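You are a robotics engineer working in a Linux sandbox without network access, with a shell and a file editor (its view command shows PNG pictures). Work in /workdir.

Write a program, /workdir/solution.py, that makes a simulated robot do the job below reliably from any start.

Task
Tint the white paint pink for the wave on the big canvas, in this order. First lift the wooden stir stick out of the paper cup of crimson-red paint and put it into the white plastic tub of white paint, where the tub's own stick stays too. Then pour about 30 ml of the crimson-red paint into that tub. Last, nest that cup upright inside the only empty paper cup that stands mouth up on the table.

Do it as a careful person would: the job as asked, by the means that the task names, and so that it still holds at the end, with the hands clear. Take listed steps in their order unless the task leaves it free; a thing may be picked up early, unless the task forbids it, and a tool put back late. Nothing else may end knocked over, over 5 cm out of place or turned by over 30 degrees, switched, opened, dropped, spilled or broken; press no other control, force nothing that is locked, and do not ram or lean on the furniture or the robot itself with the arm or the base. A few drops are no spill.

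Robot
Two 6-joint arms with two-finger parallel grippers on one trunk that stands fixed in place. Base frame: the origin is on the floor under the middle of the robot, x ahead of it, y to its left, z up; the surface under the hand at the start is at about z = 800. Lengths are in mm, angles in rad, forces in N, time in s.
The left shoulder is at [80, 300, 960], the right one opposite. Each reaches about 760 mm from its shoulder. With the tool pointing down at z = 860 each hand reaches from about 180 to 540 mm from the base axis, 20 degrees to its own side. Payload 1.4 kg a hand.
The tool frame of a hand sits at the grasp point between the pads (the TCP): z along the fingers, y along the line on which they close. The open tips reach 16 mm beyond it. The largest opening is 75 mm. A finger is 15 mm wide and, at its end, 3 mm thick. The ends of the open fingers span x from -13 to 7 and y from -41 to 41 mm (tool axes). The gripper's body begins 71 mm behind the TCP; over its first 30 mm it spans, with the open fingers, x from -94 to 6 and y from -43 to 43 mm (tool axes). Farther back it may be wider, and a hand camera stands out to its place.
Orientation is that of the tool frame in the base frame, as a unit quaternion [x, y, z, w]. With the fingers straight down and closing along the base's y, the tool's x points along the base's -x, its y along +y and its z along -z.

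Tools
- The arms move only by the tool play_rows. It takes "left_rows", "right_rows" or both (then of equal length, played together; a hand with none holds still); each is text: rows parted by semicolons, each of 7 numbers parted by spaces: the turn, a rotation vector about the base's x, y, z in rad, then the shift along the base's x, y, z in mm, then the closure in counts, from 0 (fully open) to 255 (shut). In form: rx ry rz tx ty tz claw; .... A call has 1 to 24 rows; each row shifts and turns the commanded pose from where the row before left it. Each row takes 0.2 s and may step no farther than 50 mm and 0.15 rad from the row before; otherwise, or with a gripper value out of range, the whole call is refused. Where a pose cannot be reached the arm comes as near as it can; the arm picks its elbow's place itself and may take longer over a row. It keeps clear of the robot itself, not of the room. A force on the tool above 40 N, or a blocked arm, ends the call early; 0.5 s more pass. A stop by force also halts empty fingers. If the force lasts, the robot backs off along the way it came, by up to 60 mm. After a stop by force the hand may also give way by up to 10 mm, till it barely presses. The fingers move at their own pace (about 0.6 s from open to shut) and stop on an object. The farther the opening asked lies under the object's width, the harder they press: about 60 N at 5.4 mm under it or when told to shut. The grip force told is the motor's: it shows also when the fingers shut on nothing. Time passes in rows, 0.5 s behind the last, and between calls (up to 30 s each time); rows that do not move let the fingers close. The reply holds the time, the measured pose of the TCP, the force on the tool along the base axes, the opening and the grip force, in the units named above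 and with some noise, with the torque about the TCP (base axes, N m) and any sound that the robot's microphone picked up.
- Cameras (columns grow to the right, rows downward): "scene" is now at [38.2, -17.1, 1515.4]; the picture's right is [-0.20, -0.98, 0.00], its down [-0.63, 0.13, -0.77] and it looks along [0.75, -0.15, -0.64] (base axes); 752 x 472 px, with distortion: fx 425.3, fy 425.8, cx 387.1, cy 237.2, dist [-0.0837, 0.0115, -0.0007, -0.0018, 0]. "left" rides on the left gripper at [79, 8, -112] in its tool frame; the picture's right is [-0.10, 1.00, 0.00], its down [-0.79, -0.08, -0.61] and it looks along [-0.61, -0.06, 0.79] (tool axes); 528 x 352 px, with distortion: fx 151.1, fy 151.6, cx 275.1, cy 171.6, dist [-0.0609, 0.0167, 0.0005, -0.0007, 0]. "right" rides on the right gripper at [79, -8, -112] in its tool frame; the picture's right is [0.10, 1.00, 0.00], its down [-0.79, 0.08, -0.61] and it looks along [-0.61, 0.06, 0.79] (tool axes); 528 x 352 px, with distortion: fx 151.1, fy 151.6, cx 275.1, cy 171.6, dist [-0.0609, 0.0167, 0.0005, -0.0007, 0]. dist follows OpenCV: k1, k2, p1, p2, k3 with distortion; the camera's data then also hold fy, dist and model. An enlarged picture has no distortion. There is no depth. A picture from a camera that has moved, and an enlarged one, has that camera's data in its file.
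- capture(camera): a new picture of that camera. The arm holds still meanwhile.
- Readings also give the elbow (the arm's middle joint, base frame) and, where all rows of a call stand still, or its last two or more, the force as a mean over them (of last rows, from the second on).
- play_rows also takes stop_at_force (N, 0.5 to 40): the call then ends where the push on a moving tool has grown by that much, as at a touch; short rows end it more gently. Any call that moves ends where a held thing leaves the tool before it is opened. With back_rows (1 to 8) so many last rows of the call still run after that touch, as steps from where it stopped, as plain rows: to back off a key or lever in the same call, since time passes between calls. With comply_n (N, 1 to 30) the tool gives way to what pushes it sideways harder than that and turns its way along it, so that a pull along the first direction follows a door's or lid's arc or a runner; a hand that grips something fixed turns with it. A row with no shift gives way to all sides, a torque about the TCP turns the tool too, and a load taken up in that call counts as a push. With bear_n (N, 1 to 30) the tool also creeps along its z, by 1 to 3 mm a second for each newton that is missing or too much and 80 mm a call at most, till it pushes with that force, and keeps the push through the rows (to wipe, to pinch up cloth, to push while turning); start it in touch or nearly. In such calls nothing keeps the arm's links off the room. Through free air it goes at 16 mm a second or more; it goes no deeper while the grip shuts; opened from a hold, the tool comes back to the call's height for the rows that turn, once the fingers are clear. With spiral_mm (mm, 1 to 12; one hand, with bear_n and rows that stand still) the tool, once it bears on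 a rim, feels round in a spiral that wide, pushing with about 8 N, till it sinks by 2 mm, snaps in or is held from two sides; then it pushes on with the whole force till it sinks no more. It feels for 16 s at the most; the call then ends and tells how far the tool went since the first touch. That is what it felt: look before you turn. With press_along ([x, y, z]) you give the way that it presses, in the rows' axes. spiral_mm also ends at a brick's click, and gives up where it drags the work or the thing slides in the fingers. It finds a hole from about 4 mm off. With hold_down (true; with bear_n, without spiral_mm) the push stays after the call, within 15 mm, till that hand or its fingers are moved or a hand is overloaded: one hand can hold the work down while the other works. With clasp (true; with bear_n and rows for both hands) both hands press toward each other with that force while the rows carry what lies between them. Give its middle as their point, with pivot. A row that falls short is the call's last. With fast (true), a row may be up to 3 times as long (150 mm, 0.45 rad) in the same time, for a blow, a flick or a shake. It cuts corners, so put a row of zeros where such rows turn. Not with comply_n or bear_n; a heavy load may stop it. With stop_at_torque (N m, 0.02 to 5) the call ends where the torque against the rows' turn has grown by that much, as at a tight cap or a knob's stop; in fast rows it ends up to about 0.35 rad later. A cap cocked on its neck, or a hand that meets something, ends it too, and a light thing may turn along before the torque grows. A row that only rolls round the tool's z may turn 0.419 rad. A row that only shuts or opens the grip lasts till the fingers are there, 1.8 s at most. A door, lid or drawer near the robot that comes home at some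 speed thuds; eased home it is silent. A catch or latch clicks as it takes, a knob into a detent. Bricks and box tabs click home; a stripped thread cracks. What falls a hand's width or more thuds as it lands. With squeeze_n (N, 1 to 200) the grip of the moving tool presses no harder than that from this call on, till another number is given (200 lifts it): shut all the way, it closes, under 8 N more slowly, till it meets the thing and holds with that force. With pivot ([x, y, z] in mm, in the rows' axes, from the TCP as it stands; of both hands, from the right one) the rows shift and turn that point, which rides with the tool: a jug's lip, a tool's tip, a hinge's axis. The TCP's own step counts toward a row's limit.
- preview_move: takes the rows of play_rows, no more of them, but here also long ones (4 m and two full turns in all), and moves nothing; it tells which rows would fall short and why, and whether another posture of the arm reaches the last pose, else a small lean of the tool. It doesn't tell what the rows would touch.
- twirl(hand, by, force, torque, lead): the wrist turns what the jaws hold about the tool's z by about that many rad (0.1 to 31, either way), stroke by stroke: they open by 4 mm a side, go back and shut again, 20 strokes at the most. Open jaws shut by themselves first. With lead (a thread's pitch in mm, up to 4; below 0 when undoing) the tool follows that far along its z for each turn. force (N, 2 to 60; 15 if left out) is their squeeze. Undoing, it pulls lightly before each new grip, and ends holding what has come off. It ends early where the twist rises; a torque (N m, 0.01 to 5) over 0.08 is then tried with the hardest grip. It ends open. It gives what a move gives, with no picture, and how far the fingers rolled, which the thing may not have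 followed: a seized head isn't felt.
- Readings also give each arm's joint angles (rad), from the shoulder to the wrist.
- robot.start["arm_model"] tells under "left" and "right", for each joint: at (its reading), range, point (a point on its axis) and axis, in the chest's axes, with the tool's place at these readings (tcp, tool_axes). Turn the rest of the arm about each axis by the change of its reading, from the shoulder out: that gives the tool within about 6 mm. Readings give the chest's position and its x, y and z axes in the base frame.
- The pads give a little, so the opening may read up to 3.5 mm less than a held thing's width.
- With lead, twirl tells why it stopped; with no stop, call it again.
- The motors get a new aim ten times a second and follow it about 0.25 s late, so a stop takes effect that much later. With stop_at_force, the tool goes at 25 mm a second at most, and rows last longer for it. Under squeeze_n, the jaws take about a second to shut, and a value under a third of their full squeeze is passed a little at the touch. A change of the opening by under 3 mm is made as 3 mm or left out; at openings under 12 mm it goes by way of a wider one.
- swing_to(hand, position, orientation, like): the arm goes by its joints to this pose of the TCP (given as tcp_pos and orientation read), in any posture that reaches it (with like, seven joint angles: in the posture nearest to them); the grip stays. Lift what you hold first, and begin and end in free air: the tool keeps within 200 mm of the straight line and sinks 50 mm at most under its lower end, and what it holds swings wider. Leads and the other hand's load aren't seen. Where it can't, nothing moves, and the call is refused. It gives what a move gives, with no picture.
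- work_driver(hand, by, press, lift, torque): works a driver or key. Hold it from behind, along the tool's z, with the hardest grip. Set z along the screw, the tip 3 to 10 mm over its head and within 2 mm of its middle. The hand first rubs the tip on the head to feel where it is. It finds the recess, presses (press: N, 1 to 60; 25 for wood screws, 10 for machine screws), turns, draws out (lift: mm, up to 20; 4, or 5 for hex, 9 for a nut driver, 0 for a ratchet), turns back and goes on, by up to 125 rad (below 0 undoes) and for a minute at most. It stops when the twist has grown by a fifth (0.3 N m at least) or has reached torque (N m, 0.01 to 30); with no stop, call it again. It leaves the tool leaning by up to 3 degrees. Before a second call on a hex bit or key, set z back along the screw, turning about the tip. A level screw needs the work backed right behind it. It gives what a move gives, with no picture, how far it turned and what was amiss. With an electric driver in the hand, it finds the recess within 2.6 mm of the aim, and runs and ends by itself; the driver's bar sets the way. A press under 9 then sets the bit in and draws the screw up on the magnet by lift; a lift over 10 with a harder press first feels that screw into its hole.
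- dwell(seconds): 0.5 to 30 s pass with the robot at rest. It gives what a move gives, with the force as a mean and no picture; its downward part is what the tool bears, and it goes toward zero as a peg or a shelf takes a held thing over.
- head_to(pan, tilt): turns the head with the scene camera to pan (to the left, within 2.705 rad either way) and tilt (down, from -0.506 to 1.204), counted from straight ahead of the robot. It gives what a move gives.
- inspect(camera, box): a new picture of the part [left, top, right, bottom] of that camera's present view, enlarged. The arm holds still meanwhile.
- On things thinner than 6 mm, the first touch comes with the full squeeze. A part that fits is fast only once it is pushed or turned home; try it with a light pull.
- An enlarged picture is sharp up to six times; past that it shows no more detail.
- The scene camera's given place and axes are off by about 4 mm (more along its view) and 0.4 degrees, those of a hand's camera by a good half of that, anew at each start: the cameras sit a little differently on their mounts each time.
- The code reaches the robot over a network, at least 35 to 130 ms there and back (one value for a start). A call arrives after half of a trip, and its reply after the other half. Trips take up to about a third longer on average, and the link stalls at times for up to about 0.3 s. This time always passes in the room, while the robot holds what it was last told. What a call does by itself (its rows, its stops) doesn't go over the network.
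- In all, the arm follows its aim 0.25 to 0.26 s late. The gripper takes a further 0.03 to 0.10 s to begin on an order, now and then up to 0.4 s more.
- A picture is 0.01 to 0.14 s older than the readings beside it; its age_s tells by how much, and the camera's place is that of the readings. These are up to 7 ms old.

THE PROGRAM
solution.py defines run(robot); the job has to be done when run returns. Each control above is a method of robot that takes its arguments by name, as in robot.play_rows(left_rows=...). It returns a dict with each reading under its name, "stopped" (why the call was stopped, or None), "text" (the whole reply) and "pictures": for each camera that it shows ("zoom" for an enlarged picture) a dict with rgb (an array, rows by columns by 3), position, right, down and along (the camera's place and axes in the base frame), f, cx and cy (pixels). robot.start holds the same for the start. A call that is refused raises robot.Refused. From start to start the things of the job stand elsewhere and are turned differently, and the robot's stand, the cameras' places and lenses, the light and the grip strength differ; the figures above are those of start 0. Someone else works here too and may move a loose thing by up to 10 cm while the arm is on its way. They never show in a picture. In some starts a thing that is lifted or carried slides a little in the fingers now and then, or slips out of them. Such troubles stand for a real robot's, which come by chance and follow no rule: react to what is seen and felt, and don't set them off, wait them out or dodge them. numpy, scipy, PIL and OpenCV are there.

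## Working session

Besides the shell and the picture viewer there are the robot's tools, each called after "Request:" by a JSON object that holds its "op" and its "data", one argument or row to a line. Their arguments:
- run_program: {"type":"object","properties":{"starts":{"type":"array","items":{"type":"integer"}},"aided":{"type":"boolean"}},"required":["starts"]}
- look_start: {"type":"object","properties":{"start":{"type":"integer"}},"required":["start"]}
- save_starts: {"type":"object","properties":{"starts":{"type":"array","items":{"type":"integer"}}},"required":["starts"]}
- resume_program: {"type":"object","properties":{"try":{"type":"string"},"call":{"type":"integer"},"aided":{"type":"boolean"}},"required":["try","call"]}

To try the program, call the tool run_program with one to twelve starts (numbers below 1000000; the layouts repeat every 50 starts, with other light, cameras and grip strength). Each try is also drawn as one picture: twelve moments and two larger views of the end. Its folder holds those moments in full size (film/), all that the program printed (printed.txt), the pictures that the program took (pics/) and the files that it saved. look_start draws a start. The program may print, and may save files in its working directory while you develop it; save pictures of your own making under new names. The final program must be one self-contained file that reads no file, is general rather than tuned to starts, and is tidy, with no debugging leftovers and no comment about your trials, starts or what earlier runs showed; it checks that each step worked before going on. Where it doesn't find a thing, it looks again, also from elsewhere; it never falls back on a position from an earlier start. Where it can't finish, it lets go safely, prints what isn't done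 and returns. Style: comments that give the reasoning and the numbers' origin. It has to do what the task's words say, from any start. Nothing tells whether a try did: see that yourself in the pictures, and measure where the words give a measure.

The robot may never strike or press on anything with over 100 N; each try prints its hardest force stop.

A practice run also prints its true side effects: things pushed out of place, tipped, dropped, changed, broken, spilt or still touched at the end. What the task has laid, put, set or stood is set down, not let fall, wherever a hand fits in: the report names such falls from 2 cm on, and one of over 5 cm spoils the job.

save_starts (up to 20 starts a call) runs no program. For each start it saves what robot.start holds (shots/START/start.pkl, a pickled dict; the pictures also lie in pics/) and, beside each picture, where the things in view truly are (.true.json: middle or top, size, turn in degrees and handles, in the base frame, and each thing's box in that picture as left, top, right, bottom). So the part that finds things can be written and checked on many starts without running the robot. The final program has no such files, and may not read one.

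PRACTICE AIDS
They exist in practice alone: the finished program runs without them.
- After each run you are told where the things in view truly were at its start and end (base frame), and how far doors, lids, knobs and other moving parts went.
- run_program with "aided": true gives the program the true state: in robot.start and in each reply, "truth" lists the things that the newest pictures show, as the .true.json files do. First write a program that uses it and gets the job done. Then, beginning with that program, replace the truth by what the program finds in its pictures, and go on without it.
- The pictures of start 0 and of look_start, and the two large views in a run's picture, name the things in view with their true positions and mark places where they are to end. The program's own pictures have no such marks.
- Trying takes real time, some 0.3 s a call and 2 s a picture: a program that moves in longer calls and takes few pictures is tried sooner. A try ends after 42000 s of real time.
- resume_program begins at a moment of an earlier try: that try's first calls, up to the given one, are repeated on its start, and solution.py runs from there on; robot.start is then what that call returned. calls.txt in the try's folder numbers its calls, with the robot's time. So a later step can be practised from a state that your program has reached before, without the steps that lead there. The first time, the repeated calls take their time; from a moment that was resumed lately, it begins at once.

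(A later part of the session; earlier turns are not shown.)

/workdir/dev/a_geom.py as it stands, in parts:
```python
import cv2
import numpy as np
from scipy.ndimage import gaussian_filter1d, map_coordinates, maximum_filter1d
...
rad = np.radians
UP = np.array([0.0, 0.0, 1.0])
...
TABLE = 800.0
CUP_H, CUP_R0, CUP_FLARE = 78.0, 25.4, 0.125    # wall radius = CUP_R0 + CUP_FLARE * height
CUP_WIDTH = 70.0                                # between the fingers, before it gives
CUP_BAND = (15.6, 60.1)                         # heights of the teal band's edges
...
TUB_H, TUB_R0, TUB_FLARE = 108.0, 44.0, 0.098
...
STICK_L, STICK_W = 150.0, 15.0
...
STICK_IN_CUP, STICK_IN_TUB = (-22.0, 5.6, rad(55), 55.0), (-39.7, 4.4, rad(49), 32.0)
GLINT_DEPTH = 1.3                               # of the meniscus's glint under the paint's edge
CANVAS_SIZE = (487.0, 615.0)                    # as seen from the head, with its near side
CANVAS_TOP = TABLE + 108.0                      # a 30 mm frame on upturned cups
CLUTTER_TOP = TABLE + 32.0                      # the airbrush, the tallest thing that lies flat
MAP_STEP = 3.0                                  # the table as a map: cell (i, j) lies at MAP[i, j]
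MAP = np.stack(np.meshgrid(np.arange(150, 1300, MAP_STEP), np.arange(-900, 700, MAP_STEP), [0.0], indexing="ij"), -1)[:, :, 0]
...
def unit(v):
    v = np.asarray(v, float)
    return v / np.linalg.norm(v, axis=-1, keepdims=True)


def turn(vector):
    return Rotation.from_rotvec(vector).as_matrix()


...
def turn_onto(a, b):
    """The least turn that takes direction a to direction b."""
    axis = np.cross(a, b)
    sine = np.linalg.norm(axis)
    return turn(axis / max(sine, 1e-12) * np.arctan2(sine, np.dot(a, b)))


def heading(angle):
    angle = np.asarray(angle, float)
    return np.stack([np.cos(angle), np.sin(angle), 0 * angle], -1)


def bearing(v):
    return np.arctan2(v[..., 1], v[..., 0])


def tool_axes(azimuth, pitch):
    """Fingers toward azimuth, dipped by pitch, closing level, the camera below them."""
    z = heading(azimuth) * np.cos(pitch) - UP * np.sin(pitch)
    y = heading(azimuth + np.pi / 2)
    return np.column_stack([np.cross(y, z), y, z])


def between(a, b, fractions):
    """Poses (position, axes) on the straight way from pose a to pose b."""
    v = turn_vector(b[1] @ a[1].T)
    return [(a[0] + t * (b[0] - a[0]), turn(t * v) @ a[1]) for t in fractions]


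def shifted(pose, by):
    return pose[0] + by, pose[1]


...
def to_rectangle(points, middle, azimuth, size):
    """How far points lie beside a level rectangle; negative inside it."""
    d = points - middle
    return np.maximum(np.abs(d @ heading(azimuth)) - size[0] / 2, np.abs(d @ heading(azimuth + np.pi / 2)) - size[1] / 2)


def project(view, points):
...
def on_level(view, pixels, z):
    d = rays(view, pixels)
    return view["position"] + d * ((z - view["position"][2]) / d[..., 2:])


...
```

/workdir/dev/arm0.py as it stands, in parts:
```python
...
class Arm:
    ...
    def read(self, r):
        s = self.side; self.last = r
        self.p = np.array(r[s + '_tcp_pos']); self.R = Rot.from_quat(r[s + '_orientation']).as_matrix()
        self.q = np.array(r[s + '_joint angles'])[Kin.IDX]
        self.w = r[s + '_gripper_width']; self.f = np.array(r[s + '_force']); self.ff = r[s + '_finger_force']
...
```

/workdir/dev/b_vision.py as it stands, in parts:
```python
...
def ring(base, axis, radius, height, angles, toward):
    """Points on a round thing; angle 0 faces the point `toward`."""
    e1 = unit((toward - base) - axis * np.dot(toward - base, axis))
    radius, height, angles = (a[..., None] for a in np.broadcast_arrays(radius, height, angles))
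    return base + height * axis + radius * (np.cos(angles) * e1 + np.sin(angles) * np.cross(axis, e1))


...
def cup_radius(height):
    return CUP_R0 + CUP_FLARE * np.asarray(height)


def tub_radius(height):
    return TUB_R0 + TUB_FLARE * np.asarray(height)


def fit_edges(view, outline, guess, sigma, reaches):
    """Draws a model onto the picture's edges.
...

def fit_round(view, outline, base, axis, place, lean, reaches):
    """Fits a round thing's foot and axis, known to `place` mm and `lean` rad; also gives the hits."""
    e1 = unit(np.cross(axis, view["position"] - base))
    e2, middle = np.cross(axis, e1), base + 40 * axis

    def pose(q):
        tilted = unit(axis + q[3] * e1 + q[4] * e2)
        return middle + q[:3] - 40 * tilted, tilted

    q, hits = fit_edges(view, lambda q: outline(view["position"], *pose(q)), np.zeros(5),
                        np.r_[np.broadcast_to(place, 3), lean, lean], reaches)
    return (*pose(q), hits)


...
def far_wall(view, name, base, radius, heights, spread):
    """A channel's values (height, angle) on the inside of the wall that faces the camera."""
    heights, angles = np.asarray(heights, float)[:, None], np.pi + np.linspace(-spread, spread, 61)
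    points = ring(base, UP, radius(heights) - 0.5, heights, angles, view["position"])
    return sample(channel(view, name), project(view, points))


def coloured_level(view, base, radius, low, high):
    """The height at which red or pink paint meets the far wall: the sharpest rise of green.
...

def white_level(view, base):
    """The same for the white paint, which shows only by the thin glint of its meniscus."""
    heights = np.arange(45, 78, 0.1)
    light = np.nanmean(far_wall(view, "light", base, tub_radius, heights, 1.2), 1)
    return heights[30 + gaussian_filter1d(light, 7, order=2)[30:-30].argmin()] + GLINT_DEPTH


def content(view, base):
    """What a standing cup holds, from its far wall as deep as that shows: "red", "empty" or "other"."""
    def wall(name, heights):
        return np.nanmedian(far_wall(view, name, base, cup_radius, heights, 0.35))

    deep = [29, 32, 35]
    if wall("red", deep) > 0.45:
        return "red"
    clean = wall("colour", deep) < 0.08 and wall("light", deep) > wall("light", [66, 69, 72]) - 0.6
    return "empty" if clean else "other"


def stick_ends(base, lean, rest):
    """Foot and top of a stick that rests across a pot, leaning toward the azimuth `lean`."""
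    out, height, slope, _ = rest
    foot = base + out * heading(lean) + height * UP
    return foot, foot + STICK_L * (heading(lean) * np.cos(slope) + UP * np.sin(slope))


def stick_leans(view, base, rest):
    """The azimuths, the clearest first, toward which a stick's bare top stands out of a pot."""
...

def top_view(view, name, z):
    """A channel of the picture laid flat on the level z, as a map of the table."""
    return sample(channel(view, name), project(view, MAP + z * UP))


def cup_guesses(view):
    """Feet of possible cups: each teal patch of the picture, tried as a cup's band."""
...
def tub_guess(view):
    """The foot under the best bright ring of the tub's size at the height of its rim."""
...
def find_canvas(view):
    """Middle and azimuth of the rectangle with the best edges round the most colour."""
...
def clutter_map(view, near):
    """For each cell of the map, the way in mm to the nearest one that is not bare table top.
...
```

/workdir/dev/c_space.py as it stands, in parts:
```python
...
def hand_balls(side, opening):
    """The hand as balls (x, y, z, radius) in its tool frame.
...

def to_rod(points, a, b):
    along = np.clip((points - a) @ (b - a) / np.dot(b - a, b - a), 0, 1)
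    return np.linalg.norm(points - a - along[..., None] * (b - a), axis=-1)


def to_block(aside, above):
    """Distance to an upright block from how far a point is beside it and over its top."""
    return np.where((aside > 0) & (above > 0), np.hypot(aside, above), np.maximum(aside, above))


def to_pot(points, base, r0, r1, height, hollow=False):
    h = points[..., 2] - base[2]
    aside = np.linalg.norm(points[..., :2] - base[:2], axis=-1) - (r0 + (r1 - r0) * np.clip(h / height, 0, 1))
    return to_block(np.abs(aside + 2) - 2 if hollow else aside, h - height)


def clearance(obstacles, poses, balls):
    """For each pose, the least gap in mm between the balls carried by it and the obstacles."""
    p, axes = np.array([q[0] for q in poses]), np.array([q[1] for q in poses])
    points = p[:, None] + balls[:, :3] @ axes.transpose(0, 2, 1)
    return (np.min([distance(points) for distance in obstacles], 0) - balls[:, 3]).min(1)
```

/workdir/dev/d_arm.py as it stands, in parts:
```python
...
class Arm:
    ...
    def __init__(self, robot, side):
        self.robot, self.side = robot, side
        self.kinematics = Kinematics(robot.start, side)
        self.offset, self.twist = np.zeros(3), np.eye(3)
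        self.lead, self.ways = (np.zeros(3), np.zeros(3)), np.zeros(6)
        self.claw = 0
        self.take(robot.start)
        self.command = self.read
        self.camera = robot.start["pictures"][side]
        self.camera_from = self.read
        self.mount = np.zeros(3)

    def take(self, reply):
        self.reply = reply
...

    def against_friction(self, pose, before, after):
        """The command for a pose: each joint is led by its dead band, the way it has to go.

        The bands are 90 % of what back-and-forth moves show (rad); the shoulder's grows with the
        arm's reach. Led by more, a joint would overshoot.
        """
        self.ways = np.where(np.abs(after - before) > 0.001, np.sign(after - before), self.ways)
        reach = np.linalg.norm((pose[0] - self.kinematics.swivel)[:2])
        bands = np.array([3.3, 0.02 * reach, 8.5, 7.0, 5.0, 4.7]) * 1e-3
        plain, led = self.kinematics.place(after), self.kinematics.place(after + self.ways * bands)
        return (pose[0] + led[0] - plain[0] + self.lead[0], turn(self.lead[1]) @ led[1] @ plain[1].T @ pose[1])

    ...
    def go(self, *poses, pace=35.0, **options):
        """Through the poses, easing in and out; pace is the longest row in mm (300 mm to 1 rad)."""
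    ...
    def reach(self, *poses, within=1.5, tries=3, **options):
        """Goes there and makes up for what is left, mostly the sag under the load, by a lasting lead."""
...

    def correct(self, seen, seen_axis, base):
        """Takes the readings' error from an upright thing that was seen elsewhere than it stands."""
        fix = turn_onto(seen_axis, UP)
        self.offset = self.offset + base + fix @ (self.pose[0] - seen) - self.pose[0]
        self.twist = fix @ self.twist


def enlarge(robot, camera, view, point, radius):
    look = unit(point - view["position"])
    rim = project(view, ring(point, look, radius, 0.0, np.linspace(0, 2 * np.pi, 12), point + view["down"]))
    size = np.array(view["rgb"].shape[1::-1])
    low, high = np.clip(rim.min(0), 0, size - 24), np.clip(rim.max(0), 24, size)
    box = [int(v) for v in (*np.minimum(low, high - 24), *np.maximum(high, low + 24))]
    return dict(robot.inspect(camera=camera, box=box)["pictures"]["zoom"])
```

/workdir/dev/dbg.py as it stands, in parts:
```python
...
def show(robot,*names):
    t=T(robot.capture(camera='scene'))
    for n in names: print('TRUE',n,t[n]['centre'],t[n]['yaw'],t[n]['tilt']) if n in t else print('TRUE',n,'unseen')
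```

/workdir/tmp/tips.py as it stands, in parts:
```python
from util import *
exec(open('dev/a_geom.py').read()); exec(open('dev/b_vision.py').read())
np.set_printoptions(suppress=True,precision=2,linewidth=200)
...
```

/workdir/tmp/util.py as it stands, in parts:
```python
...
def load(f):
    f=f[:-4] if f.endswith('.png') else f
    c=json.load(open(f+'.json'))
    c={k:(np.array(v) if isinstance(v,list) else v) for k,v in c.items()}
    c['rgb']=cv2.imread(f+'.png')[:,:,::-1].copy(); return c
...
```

View /workdir/tmp/m.png

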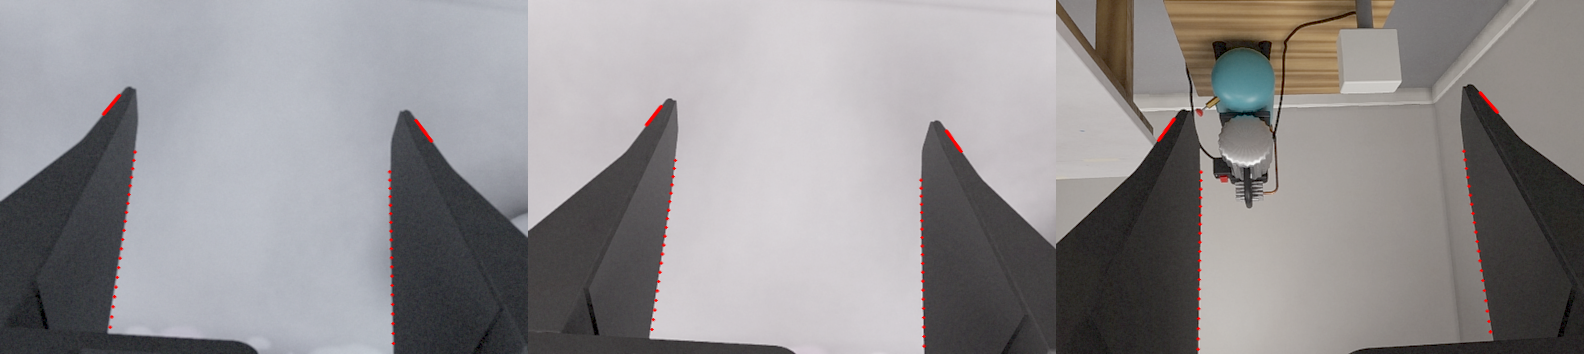

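```bash
cd /workdir; python3 - <<'E'
s=open('dev/b_vision.py').read()
s=s.replace('def top_view','''def finger_shift(view, hand):
    """How far the open fingers appear from their place, in tool axes, and the share seen of them."""
    t = np.linspace(0, 1, 20)[:, None]

    def outline(q):
        return [(hand[0] + (q + (a + t * np.subtract(b, a)) * [1, way, 1]) @ hand[1].T,
                 way * inward * hand[1][:, 1], "light", "fall", 0.2)
                for a, b, inward in FINGER_EDGES for way in (1, -1)]

    q, hits = fit_edges(view, outline, np.zeros(3), [2, 2, 2], (5, 4, 3, 2, 1.5))
    return q, hits.min()


def top_view''')
s=s.replace('''def fit_round(view, outline, base, axis, place, lean, reaches):''','''def fit_round(view, outline, base, axis, place, lean, reaches):''')
s=s.replace('''def enlarge''','''def enlarge''')
open('dev/b_vision.py','w').write(s)
s=open('dev/a_geom.py').read()
s=s.replace("CANVAS_SIZE =","""# A finger's inner and outer outline as its camera sees them, in tool axes at the full opening.
FINGER_EDGES = (((-11.2, 37.5, 10), (-38.5, 37.5, -30), 1), ((6, 41.1, 12), (6, 42.9, 2), -1))
CANVAS_SIZE =""")
open('dev/a_geom.py','w').write(s)

s=open('dev/c_space.py').read()
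a=s.index('def clearance')
s=s[:a]+'''def clearance(obstacles, poses, balls):
    """For each pose, the least gap in mm between the balls carried by it and the obstacles."""
    p, axes = np.array([q[0] for q in poses]), np.array([q[1] for q in poses])
    points = p[:, None] + balls[:, :3] @ axes.transpose(0, 2, 1)
    return (np.min([distance(points) for distance in obstacles], 0) - balls[:, 3]).min(1)


class Pot:
    """A cup or the tub where the head camera saw it, with the azimuths toward which its sticks lean."""

    def __init__(self, kind, base):
        self.kind, self.base, self.leans, self.level = kind, base, [], None
        tub = kind == "tub"
        self.height, self.radii = (TUB_H, (47.0, 60.0)) if tub else (CUP_H, (26.0, 37.0))
        self.rest, self.fit = (STICK_IN_TUB, fit_tub) if tub else (STICK_IN_CUP, fit_cup)

    def ball(self):
        """Middle and radius of what a picture of it has to show."""
        return self.base + 0.7 * self.height * UP, self.height

    def wall(self, points):
        return to_pot(points, self.base, *self.radii, self.height, self.kind == "tub")

    def sticks(self):
        return [partial(to_rod, *stick_ends(self.base, lean, self.rest)) for lean in self.leans]


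class Room:
    """The table as the head camera sees it now. Its frame is the one in which all is planned."""

    def __init__(self, robot, canvas=None):
        self.robot = robot
        self.view = dict(robot.capture(camera="scene")["pictures"]["scene"])
        self.canvas = canvas or find_canvas(self.view)
        self.pots = []
        for foot in cup_guesses(self.view):
            if to_rectangle(foot, *self.canvas, CANVAS_SIZE) > 0:       # the others bear the canvas
                self.examine(Pot("other", foot))
        tub = Pot("tub", tub_guess(self.view))
        self.examine(tub)
        self.clutter = clutter_map(self.view, tub.base)

    def zoom(self, pot):
        """An enlarged picture of a pot, where its foot is in it, and the shares seen of its outline."""
        view = enlarge(self.robot, "scene", self.view, *pot.ball())
        base, _, hits = pot.fit(view, pot.base, lean=1e-4)
        return view, base, hits

    def examine(self, pot):
        view, base, hits = self.zoom(pot)
        # The camera's place is some mm off along its view: the table's height sets that right.
        pot.base = on_level(view, project(view, base + 50 * UP), TABLE + 50) - 50 * UP
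        if hits.mean() < 0.5 or abs(base[2] - TABLE) > 25 or any(
                np.linalg.norm(pot.base - other.base) < 45 for other in self.pots):
            return
        pot.leans = stick_leans(view, base, pot.rest)
        if pot.kind == "tub":
            pot.level = tub_level(view, base)
        elif hits[-1] > 0.6:                                            # a rim: it stands mouth up
            pot.kind, pot.leans = content(view, base), pot.leans[:1]
            pot.level = coloured_level(view, base, cup_radius, 22, 72)
        self.pots.append(pot)

    def find(self, kind):
        return next((pot for pot in self.pots if pot.kind == kind), None)

    def standing(self, but=None):
        """Distance functions of the canvas, the pots and their sticks."""
        things = [lambda p: to_block(to_rectangle(p, *self.canvas, CANVAS_SIZE), p[..., 2] - CANVAS_TOP)]
        return things + [d for pot in self.pots if pot is not but for d in [pot.wall, *pot.sticks()]]

    def from_clutter(self, points):
        cells = np.round((points - MAP[0, 0])[..., :2] / MAP_STEP).astype(int).clip(0, np.array(MAP.shape[:2]) - 1)
        return self.clutter[cells[..., 0], cells[..., 1]]

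    def everything(self, but=None):
        """The same, with the table and what lies on it."""
        return self.standing(but) + [lambda p: p[..., 2] - TABLE,
                                     lambda p: to_block(self.from_clutter(p) - 8, p[..., 2] - CLUTTER_TOP)]
'''
s=s.replace('''def to_rod(points, a, b):
    along = np.clip((points - a) @ (b - a) / np.dot(b - a, b - a), 0, 1)
    return np.linalg.norm(points - a - along[..., None] * (b - a), axis=-1)''','''def to_rod(a, b, points):
    along = np.clip((points - a) @ (b - a) / np.dot(b - a, b - a), 0, 1)
    return np.linalg.norm(points - a - along[..., None] * (b - a), axis=-1) - STICK_W / 2''')
s=s.replace("def to_pot(points, base, r0, r1, height, hollow=False):","def to_pot(points, base, r0, r1, height, hollow):")
s=s.replace("np.abs(aside + 2) - 2 if hollow","np.abs(aside + 4) - 4 if hollow")
open('dev/c_space.py','w').write(s)

s=open('dev/b_vision.py').read()
a=s.index('def white_level'); b=s.index('def content')
s=s[:a]+'''def tub_level(view, base):
    """The paint's height in the tub. While it is white it shows only by its meniscus's thin glint."""
    if np.nanmedian(far_wall(view, "red", base, tub_radius, [48, 52, 56], 0.5)) > 0.03:
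        return coloured_level(view, base, tub_radius, 45, 85)
    heights = np.arange(45, 78, 0.1)
    light = np.nanmean(far_wall(view, "light", base, tub_radius, heights, 1.2), 1)
    return heights[30 + gaussian_filter1d(light, 7, order=2)[30:-30].argmin()] + GLINT_DEPTH


'''+s[b:]
s+='''

def enlarge(robot, camera, view, point, radius):
    """A new, enlarged picture of the ball round a point; view tells where that camera is."""
    look = unit(point - view["position"])
    rim = project(view, ring(point, look, radius, 0.0, np.linspace(0, 2 * np.pi, 12), point + view["down"]))
    size = np.array(view["rgb"].shape[1::-1])
    low, high = np.clip(rim.min(0), 0, size - 24), np.clip(rim.max(0), 24, size)
    box = [int(v) for v in (*np.minimum(low, high - 24), *np.maximum(high, low + 24))]
    return dict(robot.inspect(camera=camera, box=box)["pictures"]["zoom"])
'''
open('dev/b_vision.py','w').write(s)
s=open('dev/a_geom.py').read()
s=s.replace("import cv2\n","from functools import partial\n\nimport cv2\n")
open('dev/a_geom.py','w').write(s)

s=open('dev/d_arm.py').read()
a=s.index('\n\ndef enlarge'); s=s[:a]
s=s.replace('''        self.mount = np.zeros(3)
''','''        self.mount = np.zeros(3)
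        self.load = None
''')
s=s.replace('''    def correct(self''','''    def calibrate(self):
        """The camera sits up to 4 mm off its given place; its view of the open fingers tells how."""
        shift, seen = finger_shift(self.look(self.pose[0] - 10 * self.pose[1][:, 2], 48), self.pose)
        if seen > 0.4:
            self.mount = self.mount - shift

    def correct(self''')
s=s.replace('''    def against_friction''','''    def azimuths(self, point, step=5):
        """The ways in which the fingers may point at a place: the wrist swings 60 degrees each way."""
        return bearing(point - self.kinematics.swivel) + rad(np.arange(-60, 61, step))

    def raised(self, pose, z):
        """The pose lifted to height z, and drawn toward the shoulder as far as the reach asks."""
        back = heading(bearing(self.kinematics.swivel - pose[0]))
        poses = [shifted(pose, max(z - pose[0][2], 0) * UP + by * back) for by in range(0, 120, 3)]
        slack = self.slack(poses)
        return poses[np.argmax(slack >= min(6, slack.max()))]

    def costs(self, ways, *checks):
        """For ways of equally many poses: how near each comes to the reach's end and to the things.

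        A check is (obstacles, balls). The cost is 1 for a gap of 8 mm or with no reach to spare,
        and endless for a gap under 2 mm or out of reach.
        """
        slack = self.slack([pose for way in ways for pose in way]).reshape(len(ways), -1).min(1)
        costs, near = np.full(len(ways), np.inf), np.flatnonzero(slack >= 0)
        if len(near):
            poses = [pose for i in near for pose in ways[i]]
            gap = np.min([clearance(things, poses, balls) for things, balls in checks], 0).reshape(len(near), -1).min(1)
            costs[near] = np.where(gap > 2, np.exp(-slack[near] / 8) + np.exp((8 - gap.clip(0)) / 7), np.inf)
        return costs

    def against_friction''')
s+='''

class Load:
    """A stick or cup as it sits in a hand: its foot and its upward axis in the tool frame."""

    def __init__(self, kind, hand, foot, axis):
        self.kind, self.foot, self.axis = kind, hand[1].T @ (foot - hand[0]), hand[1].T @ axis
        self.standing = turn_onto(self.axis, UP)
        if kind == "stick":
            points, size = self.foot + np.linspace(3, 120, 14)[:, None] * self.axis, 5.0
        else:
            heights = np.array([[1.0], [25.0], [50.0], [77.0]])
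            points, size = ring(self.foot, self.axis, cup_radius(heights), heights, rad(np.arange(0, 360, 24)),
                                np.array([0, 1e3, 0])).reshape(-1, 3), 1.0
        self.balls = np.c_[points, np.full(len(points), size)]

    def place(self, hand):
        return hand[0] + hand[1] @ self.foot, hand[1] @ self.axis

    def hand(self, foot, azimuth, tilt=np.eye(3)):
        """The hand's pose that has it upright with the fingers toward azimuth, then tilted about its foot."""
        axes = tilt @ turn(UP * (azimuth - bearing(self.standing[:, 2]))) @ self.standing
        return foot - axes @ self.foot, axes
'''
open('dev/d_arm.py','w').write(s)
s=open('dev/a_geom.py').read()
s=s.replace('''def between(''','''def tilting(azimuth, angle):
    """The turn that leans an upright thing's top toward azimuth."""
    return turn(angle * heading(azimuth + np.pi / 2))


def between(''')
open('dev/a_geom.py','w').write(s)
E
cat > dev/e_plan.py <<'E'


# ---------------------------------------------------------------- planning

GRIP_HEIGHT = CUP_H - 10.0      # so high that the cup is nearly home when the tips meet the other rim
STICK_GRIP = 15.0               # from the stick's top: the fingers then stay above the tub's rim
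STICK_OPENING = 40.0
OVERHEAD = TABLE + 142.0        # the sticks' tops, at 130 mm, are the tallest things on the table
REGRASP = 6.0                   # what it is worth to spare the cup a second grasp


def cheapest(costs, plans):
    return (costs.min(), plans[costs.argmin()]) if len(plans) else (np.inf, None)


def lead_in(goal):
    """Poses on the way to a grasp: well above it for a first look, then along the fingers."""
    fingers = goal[1][:, 2]
    return [shifted(goal, -back * fingers + up * UP) for back, up in ((70, 95), (62, 45), (55, 0), (24, 0), (0, 0))]


def plan_stick_grasp(arm, room, cup):
    """A grasp near the stick's top; by its edges if that can be, where it can't swing in the fingers."""
    foot, top = stick_ends(cup.base, cup.leans[0], cup.rest)
    along, edge = unit(top - foot), heading(cup.leans[0] + np.pi / 2)
    goals, extra = [], []
    for closing, dearer in ((edge, 0), (-edge, 0), (np.cross(along, edge), 1), (np.cross(edge, along), 1)):
        for angle in rad(np.arange(50, 121, 5)):
            fingers = turn(angle * closing) @ -along
            fingers = fingers if np.cross(closing, fingers) @ along < 0 else turn(-angle * closing) @ -along
            if fingers @ heading(bearing(top - arm.kinematics.swivel)) > 0.25:
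                goals.append((top - STICK_GRIP * along, np.column_stack([np.cross(closing, fingers), closing, fingers])))
                extra.append(dearer + ((angle - rad(105)) / rad(25)) ** 2)
    if not goals:
        return np.inf, None
    things = room.everything(cup) + [cup.wall]
    return cheapest(arm.costs([lead_in(g) for g in goals], (things, hand_balls(arm.side, STICK_OPENING))) + extra, goals)


def plan_stick_set(arm, room, pot):
    """The hand's pose that stands the stick on the pot's bottom, leaning a little toward the hand."""
    goals, extra = [], []
    for azimuth in arm.azimuths(pot.base):
        for slant in rad([10, 15, 20]):
            for ahead, aside in ((a, b) for a in (-4, 6, 16) for b in (-22, -11, 0, 11, 22)):
                foot = pot.base + ahead * heading(azimuth) + aside * heading(azimuth + np.pi / 2) + 5 * UP
                goals.append(arm.load.hand(foot, azimuth, tilting(azimuth + np.pi, slant)))
                extra.append((aside / 40) ** 2 + (rad(20) - slant))
    ways = [[shifted(g, up * UP) for up in (0, 20, 40, 60, 85, pot.height + 10)] for g in goals]
    balls = np.vstack([arm.load.balls, hand_balls(arm.side, 30)])
    return cheapest(arm.costs(ways, (room.standing(), balls)) + extra, goals)


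def cup_grasp(base, azimuth, pitch):
    return base + GRIP_HEIGHT * UP - 3 * heading(azimuth), tool_axes(azimuth, pitch)


def plan_cup_grasp(arm, room, cup, base):
    """A grasp of the red cup if it stands at base, also rated by how this arm could nest it then.

    The flatter the hand, the farther it reaches, but under 19 degrees its camera meets the table.
    """
    goals, extra = [], []
    for pitch in rad([19, 21, 24, 28, 33, 38]):
        onward = min(plan_nest(arm, room, Load("cup", cup_grasp(base, 0, pitch), base, UP), True)[0], REGRASP)
        for azimuth in arm.azimuths(base, 4):
            goals.append(cup_grasp(base, azimuth, pitch))
            extra.append(onward + ((pitch - rad(26)) / rad(25)) ** 2)
    ways = [lead_in(g) + [shifted(g, 25 * UP)] for g in goals]
    return cheapest(arm.costs(ways, (room.everything(cup), hand_balls(arm.side, 75))) + extra, goals)


def nest_way(load, base, azimuth, slant):
    """Over the empty cup, just inside it, and as deep as the fingertips let it go.

    A slant, foot first, flattens the hand for a longer reach. Then the cup's lower part is kept
    in the middle, and it stops higher up, before the two cones wedge.
    """
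    tilt = tilting(azimuth + np.pi, slant)
    tips = load.hand(np.zeros(3), azimuth, tilt)
    lowest = (tips[0] + tips[1] @ [6, 0, 16])[2]
    wedge = (CUP_H * np.tan(slant) + 1.3) / (2 * CUP_FLARE + np.tan(slant))
    deepest = max(CUP_H + 3.5 - lowest, wedge, 11.0)
    return [load.hand(base + h * UP + max(CUP_H - h, 0) / 2 * np.tan(slant) * heading(azimuth), azimuth, tilt)
            for h in (CUP_H + 16, CUP_H - 14, deepest)]


def plan_nest(arm, room, load, roughly=False):
    empty = room.find("empty")
    plans = [(azimuth, slant) for azimuth in arm.azimuths(empty.base, 60 if roughly else 10)
             for slant in rad([0, 2, 4, 6, 9, 12, 15])]
    ways = [nest_way(load, empty.base, *plan) for plan in plans]
    costs = arm.costs(ways, (room.everything(empty), hand_balls(arm.side, 75)))
    return cheapest(costs + [(slant / rad(5)) ** 2 for _, slant in plans], plans)


def plan_set_down(arm, arms, room, near):
    """A bare spot for the held cup, chosen so that one of the arms can take it on from there."""
    steps = np.arange(-160, 161, 20.0)
    spots = near * [1, 1, 0] + np.stack(np.meshgrid(steps, steps, [TABLE]), -1).reshape(-1, 3)
    gaps = np.min([room.from_clutter(spots) + 12] + [d(spots + 60 * UP) for d in room.standing()], 0)
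    options = []
    for spot in spots[gaps > 52]:
        goals = [arm.load.hand(spot, azimuth) for azimuth in arm.azimuths(spot)]
        ways = [lead_in(g) + [shifted(g, up * UP) for up in (40, 80)] for g in goals]
        cost, goal = cheapest(arm.costs(ways, (room.everything(), hand_balls(arm.side, 75))), goals)
        if cost < np.inf:
            onward = min(plan_cup_grasp(other, room, None, spot)[0] for other in arms) if room.find("empty") else 0
            options.append((cost + min(onward, 3 * REGRASP) + np.linalg.norm((spot - near)[:2]) / 200, goal))
    return min(options, key=lambda option: option[0], default=(np.inf, None))


def pour_pose(load, tub, azimuth, toward, margin, tilt):
    """The hand's pose for a tilt, with the cup's lowest point `margin` mm over the tub's rim.

    The lip is a little past the tub's middle, as the last slow drops creep back along the wall.
    """
    turning = tilting(toward, tilt)
    lip, heel = (turning @ (cup_radius(h) * heading(toward) + h * UP) for h in (CUP_H, 0.0))
    place = tub.base + 10 * heading(toward) + (TUB_H + margin + max(lip[2] - heel[2], 0)) * UP
    return load.hand(place - lip, azimuth, turning)


def plan_pour(arm, room, last_tilt):
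    """The hand rolls sideways and dips; the more it dips, the farther from a finger the paint leaves."""
    tub = room.find("tub")
    plans, extra = [], []
    for azimuth in arm.azimuths(tub.base, 10):
        for aside in rad([-80, -70, -60, -50, 50, 60, 70, 80]):
            for margin in (18, 26, 36, 48):
                plans.append((azimuth, azimuth + aside, margin))
                swing = azimuth - bearing(tub.base - arm.kinematics.swivel)
                extra.append(((abs(aside) - rad(50)) / rad(30)) ** 2 + margin / 30 + swing ** 2)
    ways = [[pour_pose(arm.load, tub, *plan, tilt) for tilt in np.linspace(0.4, 1, 5) * last_tilt] for plan in plans]
    balls = np.vstack([arm.load.balls, hand_balls(arm.side, arm.width)])
    return cheapest(arm.costs(ways, (room.standing(), balls)) + extra, plans)


# ---------------------------------------------------------------- paint

def cup_holds(tilt, lip=CUP_H):
    """The ml in a cup tilted so, under the level that meets its lower side at the height `lip`."""
    heights = np.linspace(CUP_FLOOR, lip, 200)
    r = cup_radius(heights) - 0.4
    dry = np.clip((cup_radius(lip) - 0.4 - (lip - heights) / np.tan(max(tilt, 1e-6))) / r, -1, 1)
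    return np.mean(r * r * (np.arccos(dry) - dry * np.sqrt(1 - dry * dry))) * (lip - CUP_FLOOR) / 1000


def tilt_leaving(ml):
    """The tilt at which that much paint just stays in the cup."""
    tilts = rad(np.arange(96, 0, -1.0))
    return np.interp(ml, [cup_holds(min(tilt, rad(89.9))) for tilt in tilts], tilts)


def tub_gain(before, after):
    return np.pi * (tub_radius((before + after) / 2) - 1) ** 2 * (after - before) / 1000
E
python3 - <<'E'
s=open('/workdir/dev/a_geom.py').read()
s=s.replace("CUP_WIDTH =","CUP_FLOOR = 4.5\nCUP_WIDTH =")
open('/workdir/dev/a_geom.py','w').write(s)
E
```

```text
(no output)
```

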